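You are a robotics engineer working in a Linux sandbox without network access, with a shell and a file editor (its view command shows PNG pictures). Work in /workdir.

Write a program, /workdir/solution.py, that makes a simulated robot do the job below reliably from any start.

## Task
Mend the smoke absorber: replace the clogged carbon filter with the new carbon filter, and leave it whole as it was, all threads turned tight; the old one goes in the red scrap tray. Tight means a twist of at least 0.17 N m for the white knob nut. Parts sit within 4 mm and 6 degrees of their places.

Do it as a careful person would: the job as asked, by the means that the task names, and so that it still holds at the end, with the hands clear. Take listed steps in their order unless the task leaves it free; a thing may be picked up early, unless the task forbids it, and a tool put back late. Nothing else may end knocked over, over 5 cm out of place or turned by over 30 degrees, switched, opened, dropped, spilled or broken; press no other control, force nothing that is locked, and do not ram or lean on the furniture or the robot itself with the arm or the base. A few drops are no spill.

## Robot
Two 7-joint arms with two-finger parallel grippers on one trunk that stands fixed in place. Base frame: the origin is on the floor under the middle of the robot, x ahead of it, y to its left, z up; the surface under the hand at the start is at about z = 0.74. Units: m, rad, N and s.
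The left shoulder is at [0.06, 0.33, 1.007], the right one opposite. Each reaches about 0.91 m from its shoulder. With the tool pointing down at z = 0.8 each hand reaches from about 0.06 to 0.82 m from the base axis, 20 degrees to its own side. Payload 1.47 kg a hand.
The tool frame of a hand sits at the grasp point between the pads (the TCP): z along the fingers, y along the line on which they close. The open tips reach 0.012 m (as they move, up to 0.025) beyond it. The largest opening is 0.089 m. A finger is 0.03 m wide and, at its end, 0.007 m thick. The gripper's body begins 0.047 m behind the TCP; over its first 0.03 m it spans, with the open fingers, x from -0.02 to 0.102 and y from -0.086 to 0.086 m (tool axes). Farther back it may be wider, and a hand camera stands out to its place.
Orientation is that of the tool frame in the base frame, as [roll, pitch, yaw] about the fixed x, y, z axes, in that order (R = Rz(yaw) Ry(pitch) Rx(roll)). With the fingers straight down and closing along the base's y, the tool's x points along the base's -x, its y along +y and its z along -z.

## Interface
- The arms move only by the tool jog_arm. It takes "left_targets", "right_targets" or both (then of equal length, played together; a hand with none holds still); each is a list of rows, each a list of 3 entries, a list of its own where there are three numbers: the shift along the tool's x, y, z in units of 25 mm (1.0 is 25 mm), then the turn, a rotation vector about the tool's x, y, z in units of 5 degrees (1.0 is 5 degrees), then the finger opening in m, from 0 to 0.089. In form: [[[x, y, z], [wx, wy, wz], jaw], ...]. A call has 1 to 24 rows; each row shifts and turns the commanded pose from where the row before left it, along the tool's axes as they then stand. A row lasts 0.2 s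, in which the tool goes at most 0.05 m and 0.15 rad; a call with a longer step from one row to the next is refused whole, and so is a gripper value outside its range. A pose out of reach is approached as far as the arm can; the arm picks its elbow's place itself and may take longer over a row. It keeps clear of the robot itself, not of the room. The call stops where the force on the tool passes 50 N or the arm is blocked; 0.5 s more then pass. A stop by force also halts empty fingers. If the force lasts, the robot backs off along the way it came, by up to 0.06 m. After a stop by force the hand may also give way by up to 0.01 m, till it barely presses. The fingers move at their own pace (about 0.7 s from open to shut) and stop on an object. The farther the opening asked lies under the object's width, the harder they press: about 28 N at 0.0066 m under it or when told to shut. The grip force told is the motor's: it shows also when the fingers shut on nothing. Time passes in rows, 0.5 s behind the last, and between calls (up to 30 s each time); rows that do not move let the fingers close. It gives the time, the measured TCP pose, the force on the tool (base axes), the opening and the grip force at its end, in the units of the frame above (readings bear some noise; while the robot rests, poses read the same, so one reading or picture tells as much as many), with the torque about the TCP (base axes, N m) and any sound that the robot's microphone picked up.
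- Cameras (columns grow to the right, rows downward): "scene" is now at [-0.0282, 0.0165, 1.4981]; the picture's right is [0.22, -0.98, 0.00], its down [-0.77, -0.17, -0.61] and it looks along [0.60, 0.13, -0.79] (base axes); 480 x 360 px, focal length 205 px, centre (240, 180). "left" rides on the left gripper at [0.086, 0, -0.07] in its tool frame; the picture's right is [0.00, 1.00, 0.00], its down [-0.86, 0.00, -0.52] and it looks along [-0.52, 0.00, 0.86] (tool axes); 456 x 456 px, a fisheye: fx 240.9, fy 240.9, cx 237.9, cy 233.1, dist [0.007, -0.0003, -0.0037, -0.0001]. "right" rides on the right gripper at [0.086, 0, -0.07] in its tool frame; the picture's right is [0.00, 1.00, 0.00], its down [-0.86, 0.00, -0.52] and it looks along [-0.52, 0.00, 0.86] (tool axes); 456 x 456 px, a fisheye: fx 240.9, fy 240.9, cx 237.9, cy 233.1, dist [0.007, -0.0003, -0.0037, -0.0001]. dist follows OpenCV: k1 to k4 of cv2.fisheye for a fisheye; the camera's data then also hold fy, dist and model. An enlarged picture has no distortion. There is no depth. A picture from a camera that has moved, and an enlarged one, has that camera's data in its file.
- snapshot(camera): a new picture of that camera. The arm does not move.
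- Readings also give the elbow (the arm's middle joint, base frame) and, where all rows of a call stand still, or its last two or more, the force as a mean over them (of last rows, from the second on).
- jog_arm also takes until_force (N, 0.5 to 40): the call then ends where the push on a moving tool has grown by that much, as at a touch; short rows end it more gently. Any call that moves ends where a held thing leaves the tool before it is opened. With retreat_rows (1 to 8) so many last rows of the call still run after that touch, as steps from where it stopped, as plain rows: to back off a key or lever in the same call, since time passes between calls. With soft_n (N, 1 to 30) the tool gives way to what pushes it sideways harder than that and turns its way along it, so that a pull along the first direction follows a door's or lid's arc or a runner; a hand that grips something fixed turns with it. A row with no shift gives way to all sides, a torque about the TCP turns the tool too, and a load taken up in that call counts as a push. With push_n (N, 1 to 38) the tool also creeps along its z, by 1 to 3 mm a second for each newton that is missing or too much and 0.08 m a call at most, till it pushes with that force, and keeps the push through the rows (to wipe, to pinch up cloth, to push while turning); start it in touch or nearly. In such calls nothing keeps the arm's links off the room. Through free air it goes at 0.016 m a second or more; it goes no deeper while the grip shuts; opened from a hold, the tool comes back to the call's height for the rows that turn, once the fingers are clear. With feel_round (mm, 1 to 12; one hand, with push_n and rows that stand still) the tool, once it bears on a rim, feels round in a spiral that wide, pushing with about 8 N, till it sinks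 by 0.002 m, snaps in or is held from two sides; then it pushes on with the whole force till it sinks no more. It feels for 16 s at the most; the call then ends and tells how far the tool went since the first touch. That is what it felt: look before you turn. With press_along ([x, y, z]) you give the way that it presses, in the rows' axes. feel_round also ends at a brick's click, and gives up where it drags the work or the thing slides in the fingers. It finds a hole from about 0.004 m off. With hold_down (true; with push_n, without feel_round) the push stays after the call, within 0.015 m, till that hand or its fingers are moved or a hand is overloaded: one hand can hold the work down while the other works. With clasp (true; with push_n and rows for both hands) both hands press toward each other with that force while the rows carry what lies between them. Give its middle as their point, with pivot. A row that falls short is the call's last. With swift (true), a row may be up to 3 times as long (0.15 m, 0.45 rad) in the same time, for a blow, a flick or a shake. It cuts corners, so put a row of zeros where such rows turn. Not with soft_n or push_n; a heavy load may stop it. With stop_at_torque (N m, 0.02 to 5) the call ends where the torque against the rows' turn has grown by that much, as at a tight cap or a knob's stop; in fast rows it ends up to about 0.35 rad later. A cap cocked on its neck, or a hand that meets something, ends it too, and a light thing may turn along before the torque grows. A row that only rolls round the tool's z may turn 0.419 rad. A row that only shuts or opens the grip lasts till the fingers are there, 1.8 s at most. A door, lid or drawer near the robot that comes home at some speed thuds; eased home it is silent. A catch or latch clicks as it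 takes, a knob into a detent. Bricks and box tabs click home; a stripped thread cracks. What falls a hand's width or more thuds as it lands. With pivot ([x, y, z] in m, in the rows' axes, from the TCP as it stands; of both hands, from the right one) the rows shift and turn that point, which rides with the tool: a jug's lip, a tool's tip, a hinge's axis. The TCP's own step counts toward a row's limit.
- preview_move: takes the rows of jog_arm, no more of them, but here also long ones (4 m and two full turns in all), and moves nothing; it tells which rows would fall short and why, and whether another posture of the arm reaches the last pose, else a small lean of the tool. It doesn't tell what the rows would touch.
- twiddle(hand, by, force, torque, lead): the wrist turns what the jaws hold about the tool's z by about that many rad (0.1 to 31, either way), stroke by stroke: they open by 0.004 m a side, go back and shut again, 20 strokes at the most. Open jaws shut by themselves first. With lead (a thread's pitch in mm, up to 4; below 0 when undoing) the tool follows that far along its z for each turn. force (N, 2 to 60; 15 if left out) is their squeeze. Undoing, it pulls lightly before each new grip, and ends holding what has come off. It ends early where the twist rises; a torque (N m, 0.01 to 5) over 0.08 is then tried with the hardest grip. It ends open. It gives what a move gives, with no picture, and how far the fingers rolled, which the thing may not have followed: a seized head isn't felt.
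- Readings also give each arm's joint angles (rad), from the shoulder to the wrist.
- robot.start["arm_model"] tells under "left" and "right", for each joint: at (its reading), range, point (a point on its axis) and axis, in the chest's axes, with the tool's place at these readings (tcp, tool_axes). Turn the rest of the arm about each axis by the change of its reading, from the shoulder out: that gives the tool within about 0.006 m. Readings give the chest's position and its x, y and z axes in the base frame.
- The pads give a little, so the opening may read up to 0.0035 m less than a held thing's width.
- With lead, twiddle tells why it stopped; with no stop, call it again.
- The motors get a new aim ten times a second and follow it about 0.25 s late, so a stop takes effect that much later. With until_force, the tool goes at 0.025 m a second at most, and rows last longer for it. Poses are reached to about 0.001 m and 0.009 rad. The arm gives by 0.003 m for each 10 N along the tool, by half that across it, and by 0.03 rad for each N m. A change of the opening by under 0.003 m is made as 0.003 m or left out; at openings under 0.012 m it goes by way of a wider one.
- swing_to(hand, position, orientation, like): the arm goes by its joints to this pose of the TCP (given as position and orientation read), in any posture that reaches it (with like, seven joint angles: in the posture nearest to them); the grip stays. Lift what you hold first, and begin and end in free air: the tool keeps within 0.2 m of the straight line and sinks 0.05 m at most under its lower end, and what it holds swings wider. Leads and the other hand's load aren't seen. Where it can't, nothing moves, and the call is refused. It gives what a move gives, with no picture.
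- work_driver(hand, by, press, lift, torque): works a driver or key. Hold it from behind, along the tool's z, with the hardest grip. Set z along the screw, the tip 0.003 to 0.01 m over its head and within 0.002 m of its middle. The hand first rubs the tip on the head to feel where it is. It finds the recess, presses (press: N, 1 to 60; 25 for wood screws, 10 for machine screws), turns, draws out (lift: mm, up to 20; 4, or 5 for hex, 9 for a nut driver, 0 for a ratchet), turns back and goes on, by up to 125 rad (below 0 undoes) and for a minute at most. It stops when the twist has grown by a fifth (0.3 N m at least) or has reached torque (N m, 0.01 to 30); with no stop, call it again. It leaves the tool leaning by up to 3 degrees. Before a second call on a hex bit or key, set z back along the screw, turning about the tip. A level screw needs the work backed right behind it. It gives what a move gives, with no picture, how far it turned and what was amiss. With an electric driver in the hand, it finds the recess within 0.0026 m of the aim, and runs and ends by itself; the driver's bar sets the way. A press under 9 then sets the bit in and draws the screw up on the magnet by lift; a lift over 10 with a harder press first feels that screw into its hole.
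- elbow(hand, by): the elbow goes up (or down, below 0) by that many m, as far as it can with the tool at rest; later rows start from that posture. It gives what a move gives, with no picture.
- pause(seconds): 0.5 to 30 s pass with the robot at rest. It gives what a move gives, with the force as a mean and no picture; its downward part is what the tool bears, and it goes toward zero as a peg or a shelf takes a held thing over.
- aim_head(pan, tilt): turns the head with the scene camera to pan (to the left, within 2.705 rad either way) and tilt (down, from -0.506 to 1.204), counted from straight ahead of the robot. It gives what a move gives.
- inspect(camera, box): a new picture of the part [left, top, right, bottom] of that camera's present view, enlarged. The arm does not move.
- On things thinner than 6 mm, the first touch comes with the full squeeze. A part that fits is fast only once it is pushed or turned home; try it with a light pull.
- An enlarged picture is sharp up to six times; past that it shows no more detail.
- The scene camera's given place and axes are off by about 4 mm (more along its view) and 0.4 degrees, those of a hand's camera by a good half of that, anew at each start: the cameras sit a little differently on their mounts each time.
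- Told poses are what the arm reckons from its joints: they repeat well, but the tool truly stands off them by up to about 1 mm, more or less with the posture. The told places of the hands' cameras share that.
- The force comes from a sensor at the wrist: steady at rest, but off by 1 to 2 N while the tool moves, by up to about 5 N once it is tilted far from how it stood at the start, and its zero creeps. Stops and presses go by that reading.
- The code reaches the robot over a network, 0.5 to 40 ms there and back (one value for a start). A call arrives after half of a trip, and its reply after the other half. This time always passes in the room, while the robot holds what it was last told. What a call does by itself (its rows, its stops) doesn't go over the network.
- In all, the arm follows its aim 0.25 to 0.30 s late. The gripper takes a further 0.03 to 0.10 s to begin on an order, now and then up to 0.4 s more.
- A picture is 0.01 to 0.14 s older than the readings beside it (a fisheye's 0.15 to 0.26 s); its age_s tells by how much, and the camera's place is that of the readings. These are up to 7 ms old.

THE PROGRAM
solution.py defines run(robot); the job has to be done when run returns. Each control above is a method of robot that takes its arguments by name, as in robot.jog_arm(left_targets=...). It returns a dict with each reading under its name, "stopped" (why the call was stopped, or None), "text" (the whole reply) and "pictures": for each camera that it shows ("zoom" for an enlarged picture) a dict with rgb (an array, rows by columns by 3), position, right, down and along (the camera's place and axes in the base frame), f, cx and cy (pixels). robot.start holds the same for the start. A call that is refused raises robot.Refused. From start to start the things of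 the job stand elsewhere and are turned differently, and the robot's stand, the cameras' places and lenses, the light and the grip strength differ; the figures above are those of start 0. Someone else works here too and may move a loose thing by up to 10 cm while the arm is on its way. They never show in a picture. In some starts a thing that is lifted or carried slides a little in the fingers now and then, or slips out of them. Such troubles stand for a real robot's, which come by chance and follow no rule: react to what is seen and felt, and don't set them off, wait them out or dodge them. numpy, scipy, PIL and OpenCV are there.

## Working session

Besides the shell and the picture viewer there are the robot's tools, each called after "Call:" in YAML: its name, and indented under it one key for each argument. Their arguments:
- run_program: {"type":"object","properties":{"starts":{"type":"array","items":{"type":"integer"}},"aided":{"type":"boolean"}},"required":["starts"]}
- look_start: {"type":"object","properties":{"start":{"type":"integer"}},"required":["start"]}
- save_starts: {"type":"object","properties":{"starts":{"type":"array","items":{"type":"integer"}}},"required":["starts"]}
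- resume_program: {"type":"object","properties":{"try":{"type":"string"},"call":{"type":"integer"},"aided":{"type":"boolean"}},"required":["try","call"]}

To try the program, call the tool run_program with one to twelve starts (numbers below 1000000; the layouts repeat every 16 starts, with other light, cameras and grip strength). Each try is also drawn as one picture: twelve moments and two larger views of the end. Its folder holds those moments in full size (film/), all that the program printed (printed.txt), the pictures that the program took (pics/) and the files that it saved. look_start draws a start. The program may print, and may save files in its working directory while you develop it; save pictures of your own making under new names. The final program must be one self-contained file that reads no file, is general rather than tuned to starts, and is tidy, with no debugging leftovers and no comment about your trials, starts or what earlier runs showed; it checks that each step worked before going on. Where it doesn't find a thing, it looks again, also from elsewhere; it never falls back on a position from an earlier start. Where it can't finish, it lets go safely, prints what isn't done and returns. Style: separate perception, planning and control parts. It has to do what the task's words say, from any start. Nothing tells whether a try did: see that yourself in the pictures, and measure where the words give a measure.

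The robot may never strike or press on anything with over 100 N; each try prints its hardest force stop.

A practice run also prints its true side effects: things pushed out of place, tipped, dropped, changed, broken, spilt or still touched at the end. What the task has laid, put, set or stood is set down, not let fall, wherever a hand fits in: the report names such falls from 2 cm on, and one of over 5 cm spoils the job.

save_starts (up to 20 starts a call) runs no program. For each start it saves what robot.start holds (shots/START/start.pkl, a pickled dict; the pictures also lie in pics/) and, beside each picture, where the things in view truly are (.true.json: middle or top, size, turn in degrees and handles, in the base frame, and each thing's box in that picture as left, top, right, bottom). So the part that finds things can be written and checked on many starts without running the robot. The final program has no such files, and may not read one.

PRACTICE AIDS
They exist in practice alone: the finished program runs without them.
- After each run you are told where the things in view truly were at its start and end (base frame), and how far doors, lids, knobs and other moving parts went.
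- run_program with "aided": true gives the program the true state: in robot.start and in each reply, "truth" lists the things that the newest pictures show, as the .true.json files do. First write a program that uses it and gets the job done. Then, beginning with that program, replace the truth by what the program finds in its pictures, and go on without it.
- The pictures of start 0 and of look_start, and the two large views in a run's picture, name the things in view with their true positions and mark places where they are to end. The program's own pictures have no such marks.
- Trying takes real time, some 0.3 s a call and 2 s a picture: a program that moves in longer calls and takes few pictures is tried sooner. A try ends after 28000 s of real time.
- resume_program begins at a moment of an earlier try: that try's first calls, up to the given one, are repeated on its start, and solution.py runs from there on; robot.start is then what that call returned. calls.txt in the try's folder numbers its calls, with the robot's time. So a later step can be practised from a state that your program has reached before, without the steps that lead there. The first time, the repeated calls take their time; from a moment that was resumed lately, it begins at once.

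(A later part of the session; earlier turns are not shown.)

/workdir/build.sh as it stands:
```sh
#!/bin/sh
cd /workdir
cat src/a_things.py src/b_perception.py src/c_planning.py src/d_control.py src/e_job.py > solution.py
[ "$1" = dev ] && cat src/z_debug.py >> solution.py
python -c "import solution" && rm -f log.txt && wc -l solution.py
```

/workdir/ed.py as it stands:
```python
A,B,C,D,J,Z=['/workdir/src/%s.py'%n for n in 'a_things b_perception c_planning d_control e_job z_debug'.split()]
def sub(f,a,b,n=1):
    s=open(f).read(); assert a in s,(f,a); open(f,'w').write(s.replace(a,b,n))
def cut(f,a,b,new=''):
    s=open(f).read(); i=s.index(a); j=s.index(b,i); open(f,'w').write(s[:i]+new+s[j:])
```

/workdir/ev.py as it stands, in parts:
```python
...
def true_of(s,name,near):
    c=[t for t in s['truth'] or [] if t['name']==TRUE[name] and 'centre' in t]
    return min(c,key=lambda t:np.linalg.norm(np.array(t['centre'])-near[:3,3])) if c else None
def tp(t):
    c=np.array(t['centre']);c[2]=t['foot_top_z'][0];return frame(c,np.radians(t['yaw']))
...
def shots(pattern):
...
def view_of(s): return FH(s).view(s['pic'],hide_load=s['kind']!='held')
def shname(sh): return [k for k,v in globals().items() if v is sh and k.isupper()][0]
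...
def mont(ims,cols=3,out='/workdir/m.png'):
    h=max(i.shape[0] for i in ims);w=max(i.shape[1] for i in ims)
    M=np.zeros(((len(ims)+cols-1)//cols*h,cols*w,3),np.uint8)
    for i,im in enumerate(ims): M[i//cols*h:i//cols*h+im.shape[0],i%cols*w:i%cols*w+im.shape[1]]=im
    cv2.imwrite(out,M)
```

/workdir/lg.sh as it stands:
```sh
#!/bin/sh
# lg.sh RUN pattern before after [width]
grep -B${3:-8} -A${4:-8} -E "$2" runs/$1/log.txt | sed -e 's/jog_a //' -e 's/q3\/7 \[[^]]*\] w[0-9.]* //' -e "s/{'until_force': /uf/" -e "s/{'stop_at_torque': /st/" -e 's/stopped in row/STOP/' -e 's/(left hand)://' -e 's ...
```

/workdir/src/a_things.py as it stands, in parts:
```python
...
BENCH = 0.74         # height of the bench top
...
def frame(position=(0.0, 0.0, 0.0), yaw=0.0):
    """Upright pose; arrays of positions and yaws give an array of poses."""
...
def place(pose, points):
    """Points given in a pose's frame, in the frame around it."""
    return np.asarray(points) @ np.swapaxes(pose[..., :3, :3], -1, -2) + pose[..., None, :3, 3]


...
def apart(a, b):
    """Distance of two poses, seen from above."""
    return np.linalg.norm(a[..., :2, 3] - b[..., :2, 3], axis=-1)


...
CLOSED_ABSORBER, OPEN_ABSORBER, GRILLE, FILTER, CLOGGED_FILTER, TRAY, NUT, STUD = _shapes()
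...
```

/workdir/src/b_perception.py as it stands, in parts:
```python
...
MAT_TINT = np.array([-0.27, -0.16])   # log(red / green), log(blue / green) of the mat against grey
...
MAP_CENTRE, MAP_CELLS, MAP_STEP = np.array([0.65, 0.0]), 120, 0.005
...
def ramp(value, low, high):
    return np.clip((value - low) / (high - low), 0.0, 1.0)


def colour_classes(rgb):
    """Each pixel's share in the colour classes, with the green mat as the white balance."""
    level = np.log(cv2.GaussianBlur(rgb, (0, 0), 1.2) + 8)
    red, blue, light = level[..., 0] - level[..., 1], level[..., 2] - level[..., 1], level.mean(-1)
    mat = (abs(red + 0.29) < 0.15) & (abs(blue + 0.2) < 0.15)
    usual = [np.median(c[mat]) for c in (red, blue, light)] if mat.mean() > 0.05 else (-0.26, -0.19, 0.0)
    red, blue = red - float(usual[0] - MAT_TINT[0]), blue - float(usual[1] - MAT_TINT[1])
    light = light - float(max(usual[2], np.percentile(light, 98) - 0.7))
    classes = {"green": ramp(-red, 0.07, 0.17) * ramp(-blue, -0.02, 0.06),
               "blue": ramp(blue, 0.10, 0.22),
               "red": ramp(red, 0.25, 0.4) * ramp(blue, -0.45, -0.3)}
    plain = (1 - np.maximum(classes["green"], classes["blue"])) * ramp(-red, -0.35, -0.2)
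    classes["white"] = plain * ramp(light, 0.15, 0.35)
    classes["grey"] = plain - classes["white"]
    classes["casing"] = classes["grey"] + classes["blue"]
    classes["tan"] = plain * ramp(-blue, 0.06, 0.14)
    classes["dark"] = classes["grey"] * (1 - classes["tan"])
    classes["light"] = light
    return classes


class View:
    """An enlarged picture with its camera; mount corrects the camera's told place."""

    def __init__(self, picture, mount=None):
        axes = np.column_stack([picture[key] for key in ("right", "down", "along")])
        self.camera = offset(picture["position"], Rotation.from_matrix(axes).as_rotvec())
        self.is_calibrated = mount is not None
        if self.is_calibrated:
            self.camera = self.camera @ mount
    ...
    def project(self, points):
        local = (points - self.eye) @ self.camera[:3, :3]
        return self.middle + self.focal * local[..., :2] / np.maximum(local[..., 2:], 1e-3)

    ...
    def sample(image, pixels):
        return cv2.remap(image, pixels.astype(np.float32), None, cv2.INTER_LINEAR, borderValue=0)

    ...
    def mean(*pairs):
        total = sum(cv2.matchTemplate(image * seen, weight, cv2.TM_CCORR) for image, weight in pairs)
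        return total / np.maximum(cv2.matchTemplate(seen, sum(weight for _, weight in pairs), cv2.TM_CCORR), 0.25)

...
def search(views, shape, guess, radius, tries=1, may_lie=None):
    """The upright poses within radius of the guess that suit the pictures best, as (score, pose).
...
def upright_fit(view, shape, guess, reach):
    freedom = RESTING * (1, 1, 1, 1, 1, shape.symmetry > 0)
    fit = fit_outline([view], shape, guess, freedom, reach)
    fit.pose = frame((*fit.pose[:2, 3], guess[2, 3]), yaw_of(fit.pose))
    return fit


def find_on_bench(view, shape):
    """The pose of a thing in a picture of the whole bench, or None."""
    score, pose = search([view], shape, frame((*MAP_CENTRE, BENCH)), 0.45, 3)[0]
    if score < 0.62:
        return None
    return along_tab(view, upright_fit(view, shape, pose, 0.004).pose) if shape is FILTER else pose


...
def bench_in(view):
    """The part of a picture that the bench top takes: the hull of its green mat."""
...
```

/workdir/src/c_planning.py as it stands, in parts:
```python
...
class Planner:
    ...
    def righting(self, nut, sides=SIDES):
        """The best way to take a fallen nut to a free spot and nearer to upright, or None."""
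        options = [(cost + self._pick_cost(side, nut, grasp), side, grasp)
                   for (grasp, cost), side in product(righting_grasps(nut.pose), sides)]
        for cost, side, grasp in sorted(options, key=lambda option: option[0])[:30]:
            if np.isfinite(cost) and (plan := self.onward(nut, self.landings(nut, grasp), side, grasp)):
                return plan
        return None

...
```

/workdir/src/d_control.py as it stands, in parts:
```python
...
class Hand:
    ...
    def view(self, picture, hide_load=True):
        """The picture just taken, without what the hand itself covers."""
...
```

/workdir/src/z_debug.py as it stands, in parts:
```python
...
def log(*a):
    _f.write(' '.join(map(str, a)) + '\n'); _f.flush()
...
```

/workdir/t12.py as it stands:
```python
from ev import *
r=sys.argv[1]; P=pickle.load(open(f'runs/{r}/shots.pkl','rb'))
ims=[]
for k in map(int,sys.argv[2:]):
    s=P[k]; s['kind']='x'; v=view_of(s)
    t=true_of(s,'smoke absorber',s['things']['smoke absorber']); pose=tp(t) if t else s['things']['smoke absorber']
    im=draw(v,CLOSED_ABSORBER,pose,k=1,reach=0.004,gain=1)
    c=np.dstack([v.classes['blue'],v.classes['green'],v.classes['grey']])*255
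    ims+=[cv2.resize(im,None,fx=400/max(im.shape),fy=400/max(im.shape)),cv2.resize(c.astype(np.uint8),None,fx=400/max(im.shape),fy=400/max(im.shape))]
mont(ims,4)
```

View /workdir/m.png

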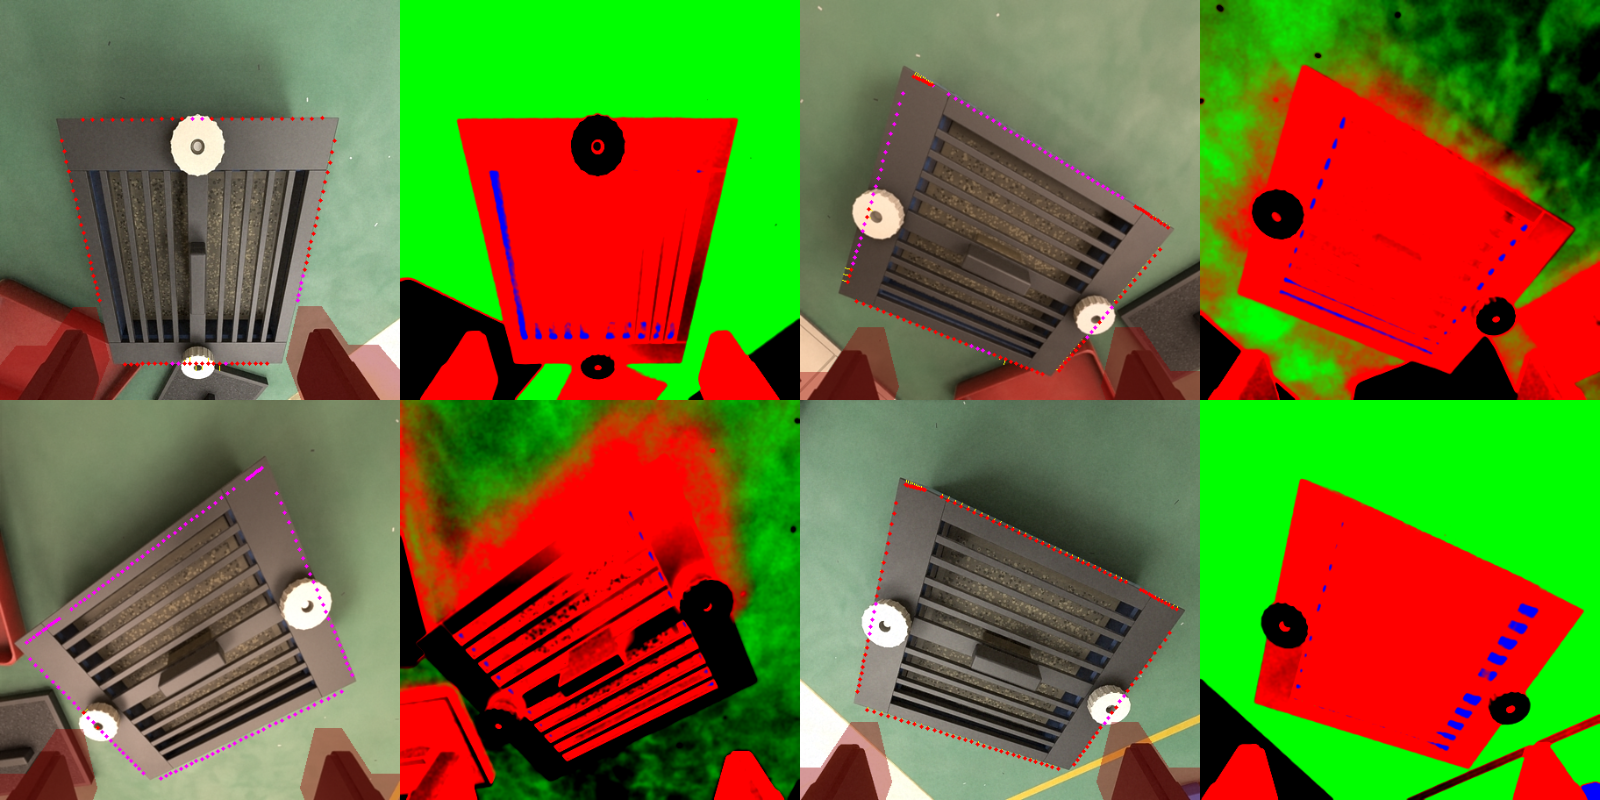

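```bash
cd /workdir && cat > t13.py <<'E'
from ev import *
import collections
rows=[]
seen=set()
for d in sorted(glob.glob('runs/*'))[::-1]:
    st=d.split('_')[-1]
    if st in seen: continue
    try: P=pickle.load(open(d+'/shots.pkl','rb'))
    except Exception: continue
    if not P or 'things' not in P[0]: continue
    seen.add(st)
    for cam in ('left','right'):
        M=[];G=[]
        for s in P:
            if s['camera']!=cam or 'confirm' not in s['who'] or s['load']: continue
            a=s['things']['smoke absorber']
            if abs(s['things']['grille'][2,3]-0.81)>0.003 or apart(s['things']['grille'],a)>0.003: continue
            s['kind']='x'; v=view_of(s); L=np.log(cv2.GaussianBlur(v.rgb,(0,0),2)+8); rb=L[...,[0,2]]-L[...,[1]]
            c=v.project(a[:3,3]+(0,0,.07))
            if np.linalg.norm(c-np.array(v.seen.shape[::-1])/2)>0.35*v.seen.shape[0]: continue
            px=v.project(place(a,[(x,y,0.0745) for x in (-.075,.075) for y in np.r_[np.linspace(-.06,-.025,6),np.linspace(.025,.06,6)]]))[None]
            ok=v.sample(v.seen,px)[0]>.99
            if ok.sum()<6: continue
            g=np.median(v.sample(rb,px)[0][ok],0)
            dd=rb-g; m=(dd[...,0]<-0.12)&(dd[...,1]<-0.02)&(dd[...,1]>-0.35)
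            if m.mean()<0.1: continue
            M.append(np.median(rb[m],0));G.append(g)
        if M: rows.append((st,cam,np.median(M,0),np.median(G,0),np.ptp(M,axis=0),len(M)))
pickle.dump(rows,open('tints.pkl','wb'))
M=np.array([r[2] for r in rows]);G=np.array([r[3] for r in rows]);S=np.array([r[4] for r in rows])
print(len(rows))
for n,X in (('mat',M),('grey',G),('diff',M-G),('ptp',S)): print(n,X.mean(0),X.std(0),X.min(0),X.max(0))
print(np.corrcoef(M.T))
for r in sorted(rows,key=lambda r:r[2][0])[:4]+sorted(rows,key=lambda r:r[2][0])[-6:]: print(r)
E
python t13.py
```

```text
50
mat [-0.23 -0.2 ] [0.04 0.04] [-0.3  -0.31] [-0.1  -0.12]
grey [ 0.04 -0.04] [0.04 0.04] [-0.04 -0.15] [0.16 0.03]
diff [-0.26 -0.16] [0.01 0.01] [-0.28 -0.17] [-0.25 -0.14]
ptp [0.02 0.02] [0.01 0.01] [0.01 0.01] [0.04 0.04]
[[ 1.  -0.8]
 [-0.8  1. ]]
('start6', 'right', array([-0.3 , -0.17], dtype=float32), array([-0.04,  0.  ], dtype=float32), array([0.02, 0.03], dtype=float32), 5)
('start4', 'left', array([-0.3 , -0.14], dtype=float32), array([-0.03,  0.01], dtype=float32), array([0.03, 0.02], dtype=float32), 11)
('start3', 'left', array([-0.29, -0.12], dtype=float32), array([-0.03,  0.03], dtype=float32), array([0.02, 0.01], dtype=float32), 14)
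('start1', 'left', array([-0.27, -0.16], dtype=float32), array([-0.02, -0.02], dtype=float32), array([0.02, 0.03], dtype=float32), 10)
('start2', 'right', array([-0.18, -0.26], dtype=float32), array([ 0.08, -0.09], dtype=float32), array([0.01, 0.03], dtype=float32), 5)
('start40', 'left', array([-0.16, -0.24], dtype=float32), array([ 0.1 , -0.08], dtype=float32), array([0.03, 0.01], dtype=float32), 5)
('start40', 'right', array([-0.16, -0.28], dtype=float32), array([ 0.11, -0.12], dtype=float32), array([0.03, 0.01], dtype=float32), 11)
('start7', 'right', array([-0.16, -0.27], dtype=float32), array([ 0.1 , -0.11], dtype=float32), array([0.01, 0.02], dtype=float32), 5)
('start34', 'right', array([-0.13, -0.31], dtype=float32), array([ 0.13, -0.15], dtype=float32), array([0.01, 0.02], dtype=float32), 9)
('start33', 'left', array([-0.1 , -0.27], dtype=float32), array([ 0.16, -0.11], dtype=float32), array([0.01, 0.03], dtype=float32), 10)
```

```bash
cd /workdir && python - <<'E'
from ed import *
sub(B,"""    mat = (abs(red + 0.29) < 0.15) & (abs(blue + 0.2) < 0.15)
""","""    mat = (abs(red + blue - MAT_TINT.sum()) < 0.16) & (abs(red - blue) < 0.35)   # in warm or cold light
""")
sub(B,"if mat.mean() > 0.05 else (-0.26, -0.19, 0.0)","if mat.mean() > 0.05 else (-0.23, -0.20, 0.0)")
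E
cat t2.py; python t12.py 019_start33 5 6 7 3; ./lg.sh 019_start37 'TROUBLE' 6 3 170 | head -40
```

```text
from ev import *
import ev, collections
R=collections.defaultdict(list); bad=[]
fits=[]
_u=ev.upright_fit
def uf(*a,**k):
    f=_u(*a,**k); fits.append(f); return f
ev.upright_fit=uf
_s=ev.search; sc=[]
def se(*a):
    r=_s(*a); sc.append(r); return r
ev.search=se
for s in shots(sys.argv[1]):
    if s['kind']!='sight' or s['id'].startswith('012_start0') and int(s['id'].split(':')[1])>9: continue
    g=s['things'][s['name']]; t=true_of(s,s['name'],g)
    if not t or t['tilt']>1: continue
    v=view_of(s); T=tp(t)
    p=find_upright(v,s['shape'],g,0.02 if s['shape'] is NUT else 0.07)
    if p is None: print('MISS',s['id'],s['name'],np.array([x for x,_ in sc[-1]]),fits[-1].support,(T-g)[:2,3]*1e3); continue
    e=np.linalg.norm((p-T)[:2,3])*1e3
    if e>3.5 and s['mount'] is not None or e>6: print('FAR',s['id'],s['name'],e)
    R[shname(s['shape']),bool(s['load']),s['mount'] is not None].append([e,abs(np.degrees(wrap(yaw_of(p)-yaw_of(T),np.pi)))*(s['shape'] is not NUT),fits[-1].support,sc[-1][0][0],max([x for x,q in sc[-1] if apart(q,p)>0.015]+[0])])
for k,r in sorted(R.items()):
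    r=np.array(r); e=r[:,0]; print(' ',k,len(r),'rms %.2f max %.2f yaw %.1f'%(np.sqrt((e**2).mean()),e.max(),r[:,1].max()),'sup',np.percentile(r[:,2],(0,10,50)),'score',np.percentile(r[:,3],(0,10,50)),'other %.2f'%r[:,4].max())
SIGHT left smoke absorber True err[ 1.77 -0.17] dz0.0 yaw-0 tilt0 mytilt0
 275 469.5 l n1 p[557.2 -65.8 867.5] F[-0.4 0.9 0.6] T0.02 gap24.5 HELD err[1.81 0.79] dz-5.0 yaw16 tilt1 rel[ 1.84 0.7 24.5 ] 
CHECK_HOLD left
 276 470.3 l n1 p[557.2 -65.7 867.4] F[-0.1 0.1 0.2] T0.01 gap24.5 HELD err[1.78 0.72] dz-4.9 yaw17 tilt1 rel[ 1.78 0.72 24.4 ] 
 picture 34 left
HOLD err[ 1.64 -0.08] dz-0.7 yaw17 tilt1 slid4.3
TROUBLE in line_up the first nut has slid in the fingers
 278 471.4 l n2uf7.0} p[557.4 -65.7 872.4] F[-0.3 0. 0.3] T0.02 gap24.5 HELD err[ 1.44 -0.08] dz-0.7 yaw17 tilt1 rel[ 1.63 0.58 24.4 ] 
DELIVER left
LINE_UP left
TROUBLE in line_up there is no way to bring the first nut to its place
DELIVER left
LINE_UP left
 279 473.1 l n5 p[467.5 -66. 871.6] F[-0.2 0.2 0.5] T0.03 gap24.5 HELD err[1.37 0.01] dz-0.9 yaw17 tilt2 rel[ 1.65 0.47 24.61] 
```

View /workdir/m.png

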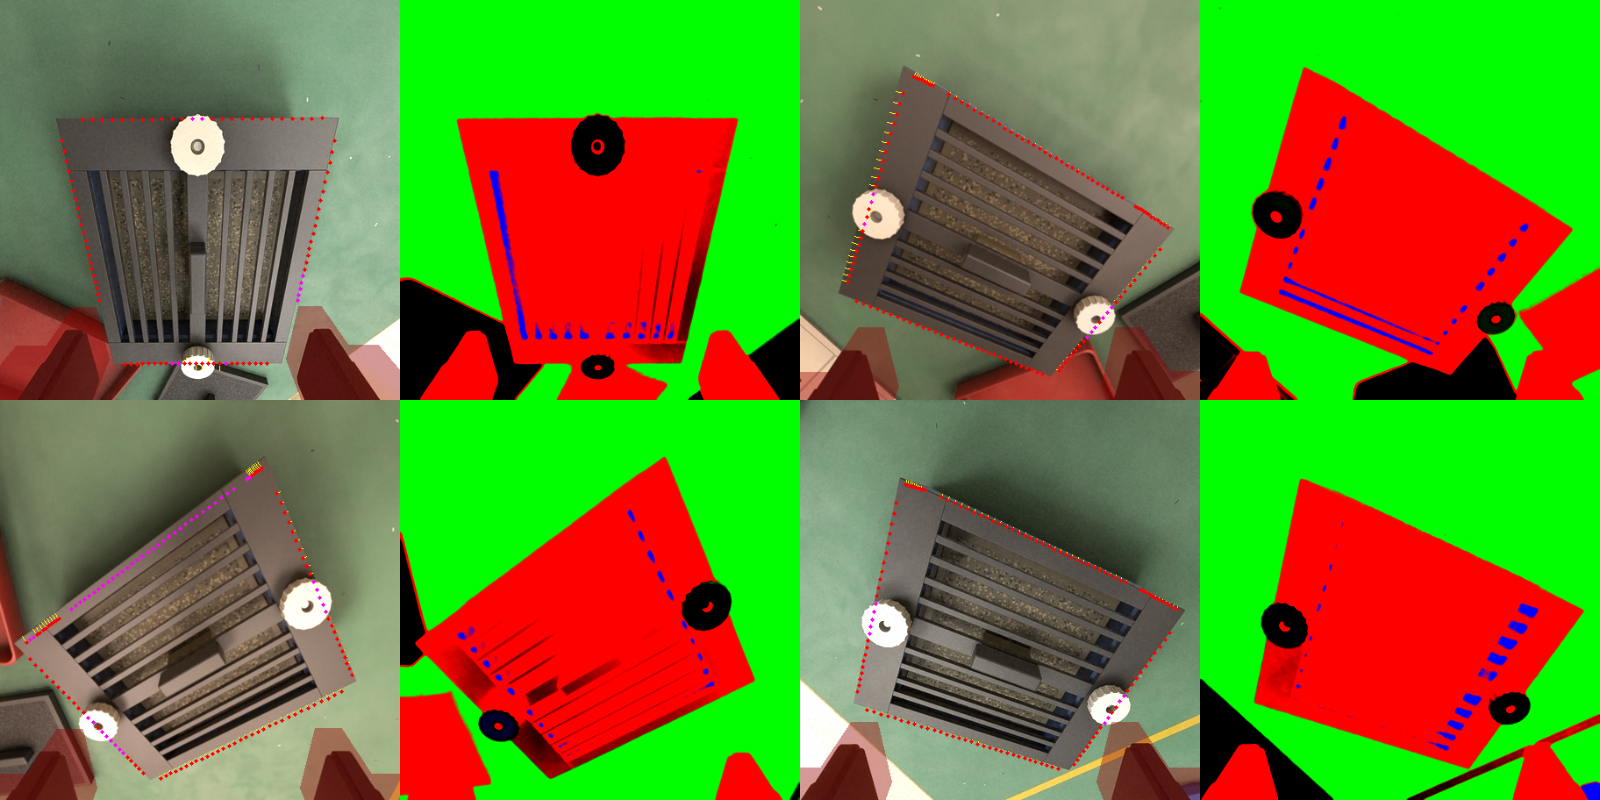

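```bash
cd /workdir && python - <<'E'
from ed import *
cut(B,'    classes = {"green": ramp(-red','    classes["grey"] =','''    bright = ramp(light, 0.15, 0.35)
    classes = {"green": ramp(-red, 0.07, 0.17) * ramp(-blue, -0.02, 0.06),
               "blue": ramp(blue, 0.10, 0.22) * (1 - bright),
               "red": ramp(red, 0.25, 0.4) * ramp(blue, -0.45, -0.3)}
    plain = (1 - np.maximum(classes["green"], classes["blue"])) * ramp(-red, -0.35, -0.2)
    classes["white"] = plain * bright
''')
E
nproc; (python t2.py '019_start3[2-5]' > /tmp/a1 &  python t2.py '019_start3[6-9]' > /tmp/a2 & python t2.py '019_start4*' > /tmp/a3 & wait); cat /tmp/a1 /tmp/a2 /tmp/a3 | cut -c1-170; cat t_scene2.py | head -40
```

```text
2
MISS 019_start32:22 smoke absorber [0.44 0.14 0.14] 0.0 [-0.21  0.58]
MISS 019_start32:34 second nut [ 0.  0. -0.] 0.017241379310344827 [33.75 65.7 ]
MISS 019_start35:17 smoke absorber [0.37 0.16 0.16] 0.05 [ 0.88 -0.62]
MISS 019_start35:40 first nut [-0. -0. -0.] 0.0 [13.94 84.1 ]
  ('CLOGGED_FILTER', False, True) 3 rms 0.68 max 0.84 yaw 0.5 sup [1. 1. 1.] score [0.69 0.71 0.76] other 0.24
  ('CLOSED_ABSORBER', False, False) 25 rms 3.10 max 4.59 yaw 0.4 sup [0.73 0.81 0.88] score [0.64 0.68 0.75] other 0.36
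  ('CLOSED_ABSORBER', False, True) 28 rms 0.88 max 1.70 yaw 0.9 sup [0.64 0.78 0.91] score [0.6  0.68 0.77] other 0.35
  ('CLOSED_ABSORBER', True, True) 6 rms 0.85 max 1.24 yaw 0.5 sup [0.7  0.74 0.85] score [0.72 0.72 0.75] other 0.33
  ('FILTER', False, True) 4 rms 0.66 max 0.91 yaw 0.5 sup [1. 1. 1.] score [0.96 0.96 0.96] other 0.34
  ('GRILLE', False, True) 6 rms 1.20 max 2.12 yaw 0.7 sup [0.96 0.96 1.  ] score [0.87 0.88 0.89] other 0.32
  ('NUT', False, True) 26 rms 0.74 max 1.57 yaw 0.0 sup [0.84 0.85 0.89] score [0.48 0.66 0.78] other 0.00
  ('OPEN_ABSORBER', False, False) 2 rms 3.40 max 3.82 yaw 0.1 sup [0.68 0.71 0.82] score [0.48 0.5  0.61] other 0.21
  ('OPEN_ABSORBER', False, True) 5 rms 0.49 max 0.74 yaw 0.4 sup [0.65 0.67 0.84] score [0.59 0.61 0.71] other 0.23
  ('OPEN_ABSORBER', True, True) 6 rms 0.81 max 1.44 yaw 0.5 sup [0.81 0.82 0.94] score [0.58 0.67 0.82] other 0.42
  ('TRAY', True, True) 3 rms 0.71 max 0.83 yaw 89.7 sup [1. 1. 1.] score [0.93 0.94 0.95] other 0.53
MISS 019_start36:34 smoke absorber [0.41 0.15 0.15] 0.0 [ 0.19 -0.93]
MISS 019_start38:20 smoke absorber [0.45 0.18 0.18] 0.0 [-0.02  0.26]
MISS 019_start39:20 smoke absorber [0.45 0.17 0.17] 0.0 [-0.08 -0.81]
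  ('CLOGGED_FILTER', False, True) 4 rms 0.87 max 1.51 yaw 0.6 sup [1. 1. 1.] score [0.76 0.77 0.78] other 0.22
  ('CLOSED_ABSORBER', False, False) 24 rms 2.02 max 3.77 yaw 0.8 sup [0.77 0.81 0.91] score [0.65 0.72 0.79] other 0.35
  ('CLOSED_ABSORBER', False, True) 40 rms 1.02 max 2.64 yaw 0.8 sup [0.68 0.79 0.91] score [0.61 0.69 0.77] other 0.38
  ('CLOSED_ABSORBER', True, True) 10 rms 1.19 max 1.77 yaw 0.6 sup [0.88 0.88 0.97] score [0.64 0.69 0.81] other 0.28
  ('FILTER', False, True) 5 rms 0.68 max 1.32 yaw 0.6 sup [1. 1. 1.] score [0.95 0.95 0.96] other 0.33
  ('GRILLE', False, True) 8 rms 0.92 max 1.63 yaw 0.4 sup [0.99 1.   1.  ] score [0.82 0.82 0.86] other 0.36
  ('NUT', False, True) 36 rms 0.89 max 1.93 yaw 0.0 sup [0.85 0.86 0.88] score [0.7  0.72 0.89] other 0.00
  ('OPEN_ABSORBER', False, True) 5 rms 0.80 max 1.09 yaw 0.6 sup [0.77 0.78 0.8 ] score [0.69 0.69 0.71] other 0.22
  ('OPEN_ABSORBER', True, True) 9 rms 0.70 max 0.95 yaw 0.6 sup [0.6  0.62 1.  ] score [0.61 0.62 0.78] other 0.32
  ('TRAY', True, True) 4 rms 0.83 max 1.41 yaw 0.5 sup [1. 1. 1.] score [0.95 0.96 0.97] other 0.53
  ('CLOGGED_FILTER', False, True) 4 rms 0.93 max 1.26 yaw 0.5 sup [1. 1. 1.] score [0.77 0.77 0.78] other 0.24
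  ('CLOSED_ABSORBER', False, False) 21 rms 2.36 max 3.47 yaw 0.5 sup [0.55 0.69 0.88] score [0.6  0.65 0.73] other 0.36
  ('CLOSED_ABSORBER', False, True) 40 rms 0.91 max 1.95 yaw 1.2 sup [0.7  0.84 0.91] score [0.7  0.73 0.78] other 0.35
  ('CLOSED_ABSORBER', True, True) 8 rms 1.16 max 1.81 yaw 1.2 sup [0.72 0.73 0.83] score [0.64 0.65 0.78] other 0.30
  ('FILTER', False, True) 4 rms 0.84 max 1.35 yaw 0.5 sup [1. 1. 1.] score [0.95 0.95 0.95] other 0.32
  ('GRILLE', False, True) 7 rms 0.98 max 1.95 yaw 0.5 sup [0.96 0.97 1.  ] score [0.87 0.87 0.9 ] other 0.29
  ('NUT', False, True) 32 rms 0.92 max 1.87 yaw 0.0 sup [0.82 0.86 0.89] score [0.66 0.69 0.84] other 0.00
  ('OPEN_ABSORBER', False, True) 8 rms 1.12 max 1.80 yaw 0.5 sup [0.62 0.66 0.76] score [0.56 0.62 0.72] other 0.18
  ('OPEN_ABSORBER', True, True) 8 rms 0.79 max 1.27 yaw 0.4 sup [0.77 0.81 0.86] score [0.69 0.72 0.8 ] other 0.29
  ('TRAY', True, True) 4 rms 0.92 max 1.29 yaw 89.8 sup [1. 1. 1.] score [0.86 0.88 0.96] other 0.53
import pickle,glob,time
exec(open('src/a_things.py').read()+open('src/b_perception.py').read())
np.set_printoptions(precision=1,suppress=True,linewidth=190)
def tp(t):
    c=np.array(t['centre']);c[2]=t['foot_top_z'][0];return frame(c,np.radians(t['yaw']))
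for d in sorted(glob.glob('runs/00[79]*')):
    s=pickle.load(open(d+'/shots.pkl','rb'))[1]; v=View(s['pic']); T={t['name']:t for t in s['truth']}
    o=d[-2:];found=[]
    for n,sh in(('smoke absorber',CLOSED_ABSORBER),('scrap tray',TRAY),('new carbon filter',FILTER),('leaflet',LEAFLET)):
        t0=time.time()
        if sh is LEAFLET:
            v.seen=bench_in(v)
            for a,b in found:v.hide(place(b,a.outline.corners))
        h=search(v,sh,frame((0.65,0,BENCH)),0.45,4); p=h[0][1]
        found.append((sh,p))
        if sh is not LEAFLET: continue
        if sh is FILTER: p=along_tab(v,fit_outline([v],sh,p,RESTING).pose)
        o+=f" |{n.split()[-1][:4]} {h[0][0]:.2f}/{h[1][0]:.2f} "
        if n in T: o+=f"{(p[:2,3]-tp(T[n])[:2,3])*1000} {np.degrees(wrap(yaw_of(p)-yaw_of(tp(T[n])),np.pi if sh is FILTER else sh.symmetry)):.0f} {time.time()-t0:.1f}s"
    print(o)
```

```bash
cd /workdir && grep -A4 -E '  picture 20 ' runs/019_start38/log.txt | cut -c1-140; sed -i 's/CLOSED_ABSORBER,pose,k=1/globals().get(__import__("os").environ.get("SH","CLOSED_ABSORBER")),pose,k=1/' t12.py; SH=OPEN_ABSORBER python t12.py 019_start38 20; cp m.png /tmp/m1.png; SH=OPEN_ABSORBER python t12.py 019_start35 17; python -c "
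import cv2,numpy as np
a=cv2.imread('/tmp/m1.png');b=cv2.imread('m.png');cv2.imwrite('m.png',np.hstack([a[:400,:800],b[:400,:800]]))"
```

```text
  picture 20 left
    search OPEN_ABSORBER r0.07 [0.83 0.33 0.33] d[0. 0.]
    fit OPEN_ABSORBER sup0.99 n85 d[-0.39  0.3   0.  ][ 0.   -0.   -0.35] 
SIGHT left smoke absorber True  err[0.47 0.21] dz0.0 yaw0 tilt0 mytilt0
REACH left clogged filter
```

View /workdir/m.png

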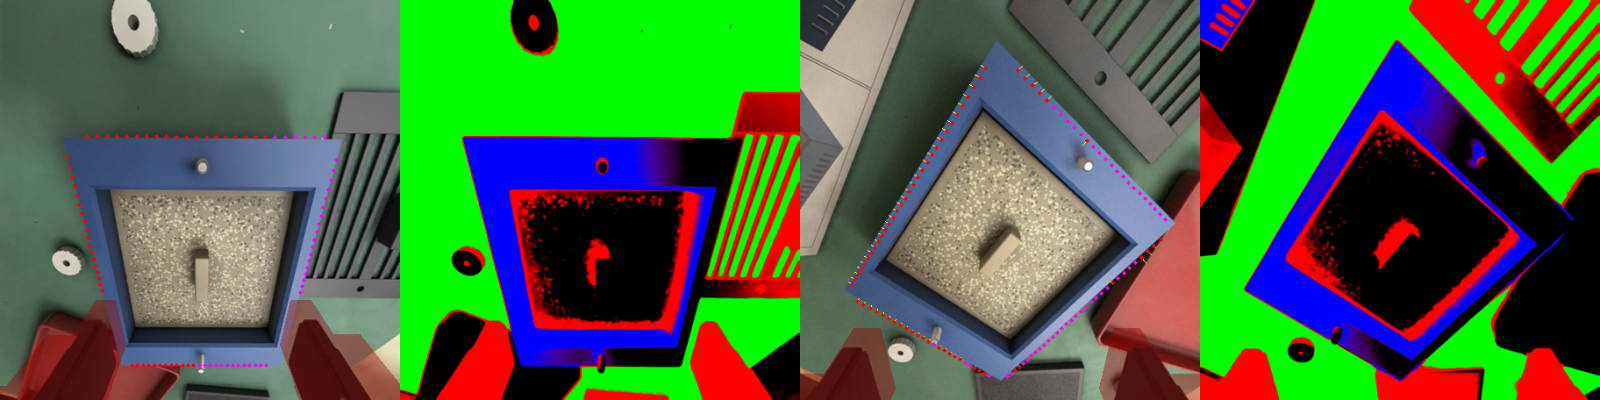

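```bash
cd /workdir && python - <<'E'
from ed import *
sub(B,'''    bright = ramp(light, 0.15, 0.35)
''','''    glare = ramp(np.exp(level.min(-1)), 180, 215)   # overexposed white has lost the light's tint
''')
sub(B,"* (1 - bright),","* (1 - glare),")
sub(B,'plain * bright','plain * ramp(light, 0.15, 0.35)')
E
(python t2.py '019_start3[2-7]' > /tmp/a1 &  (python t2.py '019_start3[89]'; python t2.py '019_start4*') > /tmp/a2 & wait); cat /tmp/a1 /tmp/a2 | grep -E 'MISS|FAR|ABSORBER|NUT' | cut -c1-170
```

```text
MISS 019_start32:34 second nut [ 0.  0. -0.] 0.017241379310344827 [33.75 65.7 ]
MISS 019_start35:40 first nut [-0. -0. -0.] 0.0 [13.94 84.1 ]
  ('CLOSED_ABSORBER', False, False) 37 rms 2.75 max 4.59 yaw 0.8 sup [0.73 0.81 0.88] score [0.64 0.68 0.77] other 0.36
  ('CLOSED_ABSORBER', False, True) 48 rms 0.97 max 2.64 yaw 0.9 sup [0.64 0.75 0.91] score [0.6  0.67 0.77] other 0.38
  ('CLOSED_ABSORBER', True, True) 12 rms 1.01 max 1.77 yaw 0.6 sup [0.7  0.79 0.89] score [0.72 0.73 0.78] other 0.33
  ('NUT', False, True) 46 rms 0.86 max 1.93 yaw 0.0 sup [0.84 0.85 0.89] score [0.48 0.69 0.88] other 0.00
  ('OPEN_ABSORBER', False, False) 3 rms 3.50 max 3.98 yaw 0.1 sup [0.95 0.96 0.99] score [0.78 0.8  0.86] other 0.21
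  ('OPEN_ABSORBER', False, True) 10 rms 0.72 max 1.30 yaw 0.6 sup [0.97 0.98 0.98] score [0.82 0.83 0.84] other 0.36
  ('OPEN_ABSORBER', True, True) 10 rms 0.79 max 1.31 yaw 0.6 sup [1. 1. 1.] score [0.83 0.83 0.88] other 0.42
  ('CLOSED_ABSORBER', False, False) 12 rms 2.21 max 3.45 yaw 0.3 sup [0.81 0.83 0.92] score [0.72 0.73 0.8 ] other 0.27
  ('CLOSED_ABSORBER', False, True) 20 rms 0.94 max 1.94 yaw 0.5 sup [0.74 0.88 0.92] score [0.67 0.7  0.78] other 0.33
  ('CLOSED_ABSORBER', True, True) 4 rms 1.25 max 1.73 yaw 0.5 sup [0.97 0.98 0.99] score [0.64 0.65 0.79] other 0.28
  ('NUT', False, True) 16 rms 0.74 max 1.29 yaw 0.0 sup [0.85 0.86 0.88] score [0.72 0.72 0.83] other 0.00
  ('OPEN_ABSORBER', False, True) 4 rms 0.66 max 1.08 yaw 0.3 sup [0.98 0.98 0.99] score [0.83 0.84 0.86] other 0.33
  ('OPEN_ABSORBER', True, True) 5 rms 0.63 max 0.95 yaw 0.4 sup [1. 1. 1.] score [0.88 0.88 0.89] other 0.34
  ('CLOSED_ABSORBER', False, False) 21 rms 2.36 max 3.47 yaw 0.5 sup [0.55 0.69 0.88] score [0.6  0.65 0.73] other 0.36
  ('CLOSED_ABSORBER', False, True) 40 rms 0.91 max 1.95 yaw 1.2 sup [0.7  0.84 0.91] score [0.7  0.73 0.78] other 0.35
  ('CLOSED_ABSORBER', True, True) 8 rms 1.16 max 1.81 yaw 1.2 sup [0.72 0.73 0.83] score [0.64 0.65 0.78] other 0.30
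  ('NUT', False, True) 32 rms 0.92 max 1.87 yaw 0.0 sup [0.82 0.86 0.89] score [0.66 0.69 0.84] other 0.00
  ('OPEN_ABSORBER', False, True) 8 rms 1.06 max 1.80 yaw 0.5 sup [0.92 0.94 0.97] score [0.81 0.81 0.83] other 0.27
  ('OPEN_ABSORBER', True, True) 8 rms 0.78 max 1.25 yaw 0.4 sup [1. 1. 1.] score [0.87 0.87 0.89] other 0.28
```

```bash
cd /workdir && cat > t14.py <<'E'
from ev import *
import ev, collections
src=open('src/b_perception.py').read(); i=src.index('def colour_classes'); j=src.index('class View')
variants={'now':'plain - classes["white"]','.3-.5':'plain*ramp(-light,-.5,-.3)','.45-.65':'plain*ramp(-light,-.65,-.45)'}
R=collections.defaultdict(list)
S=[s for s in shots(sys.argv[1]) if s['kind']=='sight' and s['shape'] in (CLOSED_ABSORBER,GRILLE,FILTER)]
S=S[::int(sys.argv[2])]
scenes=[pickle.load(open(d+'/shots.pkl','rb'))[0] for d in sorted(glob.glob('runs/'+sys.argv[1]))]
for name,code in variants.items():
    exec(src[i:j].replace('plain - classes["white"]',code),ev.__dict__)
    for s in S:
        g=s['things'][s['name']]; t=true_of(s,s['name'],g)
        if not t or t['tilt']>1 or apart(tp(t),g)>0.02: continue
        v=view_of(s); h=search([v],s['shape'],g,0.07,3); f=upright_fit(v,s['shape'],h[0][1],0.004)
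        R[shname(s['shape']),name].append([f.support,h[0][0],apart(f.pose,tp(t))*1e3 if s['mount'] is not None else np.nan,h[1][0]])
    for s in scenes:
        v=View(s['pic'])
        for sh in (CLOSED_ABSORBER,FILTER):
            h=search([v],sh,frame((*MAP_CENTRE,BENCH)),0.45,3); R['scene '+shname(sh),name].append([0,h[0][0],0,h[1][0]])
for k,r in sorted(R.items()):
    r=np.array(r); print(k,len(r),'sup',np.percentile(r[:,0],(0,5,50)),'score',np.percentile(r[:,1],(0,5,50)),'rms %.2f max %.2f'%(np.sqrt(np.nanmean(r[:,2]**2)),np.nanmax(r[:,2])),'other %.2f'%r[:,3].max())
E
(python t14.py '019_start3*' 2 > /tmp/a1 & python t14.py '019_start4*' 1 > /tmp/a2; wait); cat /tmp/a1 /tmp/a2
```

```text
('CLOSED_ABSORBER', '.3-.5') 66 sup [0.65 0.7  0.91] score [0.58 0.65 0.8 ] rms 0.95 max 1.94 other 0.37
('CLOSED_ABSORBER', '.45-.65') 66 sup [0.66 0.7  0.91] score [0.59 0.64 0.8 ] rms 0.95 max 1.94 other 0.36
('CLOSED_ABSORBER', 'now') 66 sup [0.68 0.73 0.91] score [0.61 0.67 0.76] rms 0.95 max 1.94 other 0.38
('FILTER', '.3-.5') 4 sup [1. 1. 1.] score [0.96 0.96 0.96] rms 0.76 max 1.32 other 0.34
('FILTER', '.45-.65') 4 sup [1. 1. 1.] score [0.96 0.96 0.96] rms 0.76 max 1.32 other 0.34
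('FILTER', 'now') 4 sup [1. 1. 1.] score [0.95 0.95 0.96] rms 0.76 max 1.32 other 0.34
('GRILLE', '.3-.5') 8 sup [0.96 0.96 1.  ] score [0.87 0.87 0.9 ] rms 1.29 max 2.12 other 0.36
('GRILLE', '.45-.65') 8 sup [0.96 0.96 1.  ] score [0.87 0.87 0.9 ] rms 1.29 max 2.12 other 0.37
('GRILLE', 'now') 8 sup [0.96 0.96 1.  ] score [0.83 0.84 0.89] rms 1.29 max 2.12 other 0.36
('scene CLOSED_ABSORBER', '.3-.5') 8 sup [0. 0. 0.] score [0.72 0.72 0.78] rms 0.00 max 0.00 other 0.61
('scene CLOSED_ABSORBER', '.45-.65') 8 sup [0. 0. 0.] score [0.72 0.73 0.79] rms 0.00 max 0.00 other 0.56
('scene CLOSED_ABSORBER', 'now') 8 sup [0. 0. 0.] score [0.72 0.72 0.78] rms 0.00 max 0.00 other 0.59
('scene FILTER', '.3-.5') 8 sup [0. 0. 0.] score [0.92 0.92 0.93] rms 0.00 max 0.00 other 0.52
('scene FILTER', '.45-.65') 8 sup [0. 0. 0.] score [0.92 0.92 0.93] rms 0.00 max 0.00 other 0.54
('scene FILTER', 'now') 8 sup [0. 0. 0.] score [0.92 0.92 0.93] rms 0.00 max 0.00 other 0.52
('CLOSED_ABSORBER', '.3-.5') 69 sup [0.53 0.72 0.9 ] score [0.61 0.69 0.79] rms 1.28 max 5.93 other 0.37
('CLOSED_ABSORBER', '.45-.65') 69 sup [0.54 0.69 0.9 ] score [0.62 0.68 0.8 ] rms 1.26 max 5.77 other 0.38
('CLOSED_ABSORBER', 'now') 69 sup [0.55 0.71 0.89] score [0.6  0.65 0.77] rms 0.96 max 1.95 other 0.36
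('FILTER', '.3-.5') 4 sup [1. 1. 1.] score [0.95 0.95 0.95] rms 0.84 max 1.35 other 0.31
('FILTER', '.45-.65') 4 sup [1. 1. 1.] score [0.95 0.95 0.95] rms 0.84 max 1.35 other 0.31
('FILTER', 'now') 4 sup [1. 1. 1.] score [0.95 0.95 0.95] rms 0.84 max 1.35 other 0.32
('GRILLE', '.3-.5') 7 sup [0.95 0.95 1.  ] score [0.87 0.87 0.9 ] rms 0.98 max 1.95 other 0.29
('GRILLE', '.45-.65') 7 sup [0.95 0.95 1.  ] score [0.87 0.87 0.9 ] rms 0.98 max 1.95 other 0.31
('GRILLE', 'now') 7 sup [0.96 0.97 1.  ] score [0.87 0.87 0.9 ] rms 0.98 max 1.95 other 0.29
('scene CLOSED_ABSORBER', '.3-.5') 4 sup [0. 0. 0.] score [0.68 0.68 0.75] rms 0.00 max 0.00 other 0.55
('scene CLOSED_ABSORBER', '.45-.65') 4 sup [0. 0. 0.] score [0.68 0.69 0.75] rms 0.00 max 0.00 other 0.36
('scene CLOSED_ABSORBER', 'now') 4 sup [0. 0. 0.] score [0.68 0.69 0.75] rms 0.00 max 0.00 other 0.48
('scene FILTER', '.3-.5') 4 sup [0. 0. 0.] score [0.89 0.89 0.92] rms 0.00 max 0.00 other 0.58
('scene FILTER', '.45-.65') 4 sup [0. 0. 0.] score [0.89 0.89 0.92] rms 0.00 max 0.00 other 0.55
('scene FILTER', 'now') 4 sup [0. 0. 0.] score [0.89 0.89 0.92] rms 0.00 max 0.00 other 0.54
```

```bash
cd /workdir && cat > t15.py <<'E'
from ev import *
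R=[];seen=set()
for d in sorted(glob.glob('runs/01*'))[::-1]:
    st=d.split('_')[-1]
    if st in seen: continue
    try: s=pickle.load(open(d+'/shots.pkl','rb'))[0]
    except Exception: continue
    if s['camera']!='scene': continue
    seen.add(st); v=View(s['pic'])
    h=search([v],CLOSED_ABSORBER,frame((*MAP_CENTRE,BENCH)),0.45,3)
    R.append((h[0][0],h[1][0],st,v,h))
print([(r[2][5:],round(float(r[0]),2),round(float(r[1]),2)) for r in sorted(R,key=lambda r:r[0]-r[1])])
ims=[]
for r in sorted(R,key=lambda r:r[0]-r[1])[:3]+sorted(R,key=lambda r:r[0])[:1]:
    v=r[3]; im=v.rgb.astype(np.uint8)[...,::-1].copy()
    for (sc,p),c in zip(r[4][:2],((0,255,255),(0,0,255))):
        cv2.polylines(im,[cv2.convexHull(v.project(place(p,CLOSED_ABSORBER.outline.corners)).astype(np.int32))],True,c,1)
    ims.append(cv2.resize(im,None,fx=640/im.shape[1],fy=640/im.shape[1]))
mont(ims,2)
E
python t15.py
```

```text
[('11', 0.7, 0.54), ('32', 0.77, 0.59), ('38', 0.72, 0.53), ('33', 0.73, 0.54), ('43', 0.68, 0.48), ('9', 0.73, 0.53), ('0', 0.76, 0.54), ('7', 0.72, 0.49), ('14', 0.72, 0.49), ('12', 0.77, 0.54), ('42', 0.72, 0.47), ('39', 0.75, 0.49), ('13', 0.76, 0.5), ('10', 0.74, 0.48), ('1', 0.72, 0.46), ('6', 0.75, 0.47), ('41', 0.77, 0.47), ('35', 0.78, 0.46), ('5', 0.78, 0.45), ('15', 0.78, 0.44), ('3', 0.78, 0.43), ('36', 0.79, 0.44), ('34', 0.79, 0.43), ('37', 0.79, 0.35), ('2', 0.81, 0.36), ('4', 0.82, 0.35), ('40', 0.78, 0.13), ('8', 0.77, 0.07)]
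```

View /workdir/m.png

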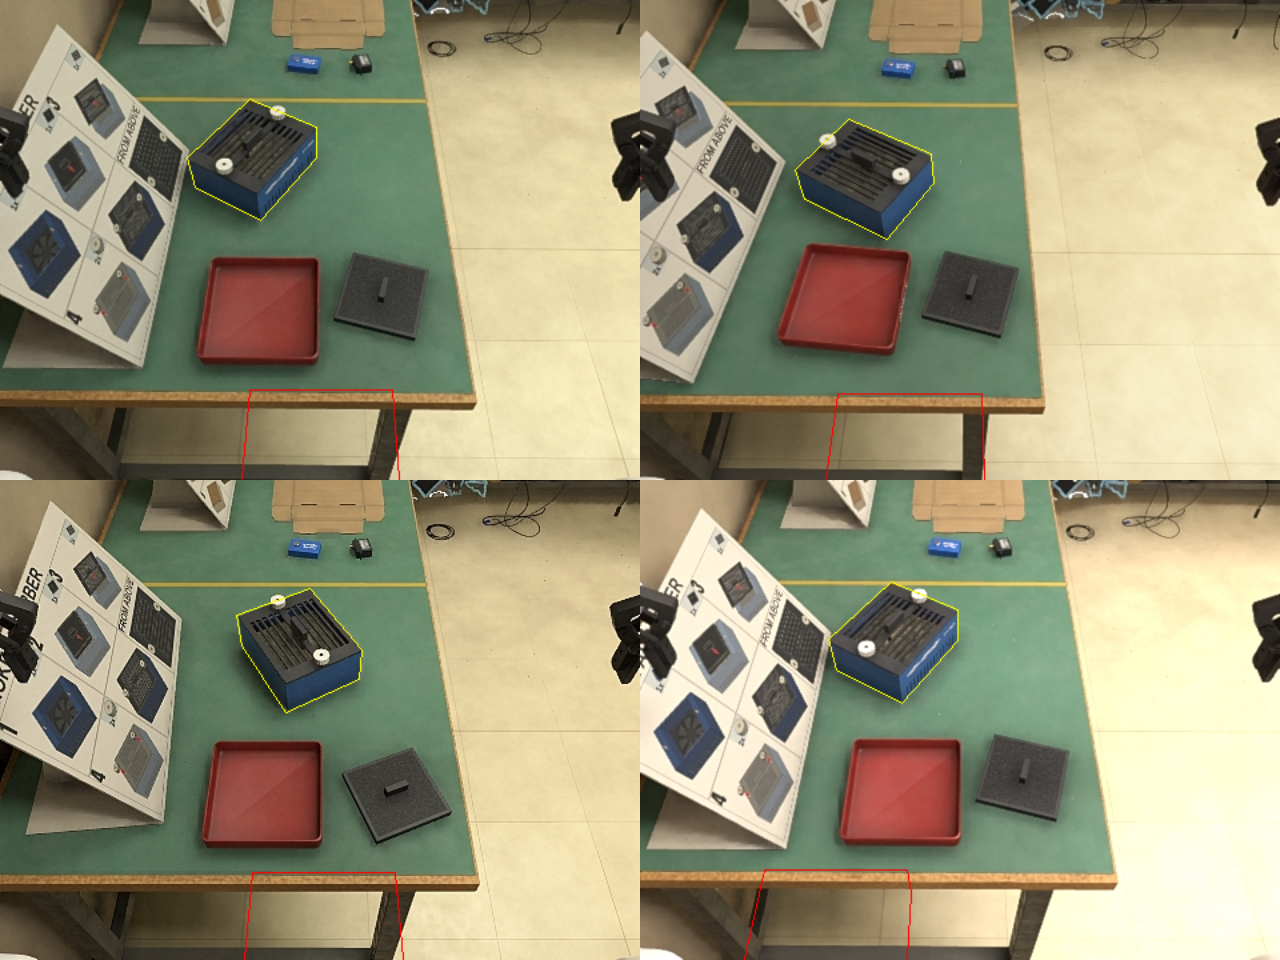

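```bash
cd /workdir && python - <<'E'
from ed import *
cut(B,'    score, pose = search([view], shape, frame((*MAP_CENTRE, BENCH)), 0.45, 3)[0]','        return None','''    def is_on_bench(points):
        return view.sample(bench_in(view), view.project(points)) > 0.5

    score, pose = search([view], shape, frame((*MAP_CENTRE, BENCH)), 0.45, 3, is_on_bench)[0]
    if score < 0.58:
''')
E
cat > t15.py <<'E'
from ev import *
import ev
_s=ev.search; sc=[]
def se(*a):
    r=_s(*a); sc.append([x for x,_ in r]); return r
ev.search=se
seen=set()
for d in sorted(glob.glob('runs/01*'))[::-1]:
    st=d.split('_')[-1]
    if st in seen: continue
    try: s=pickle.load(open(d+'/shots.pkl','rb'))[0]
    except Exception: continue
    if s['camera']!='scene': continue
    seen.add(st); v=View(s['pic'])
    for sh in (CLOSED_ABSORBER,TRAY,FILTER): assert find_on_bench(v,sh) is not None
r=np.array(sc).reshape(-1,3,3); print(r[...,0].min(0),r[...,1].max(0))
E
python t15.py; ./build.sh dev
```

```text
[0.68 0.84 0.87] [0.29 0.36 0.54]
2075 solution.py
```

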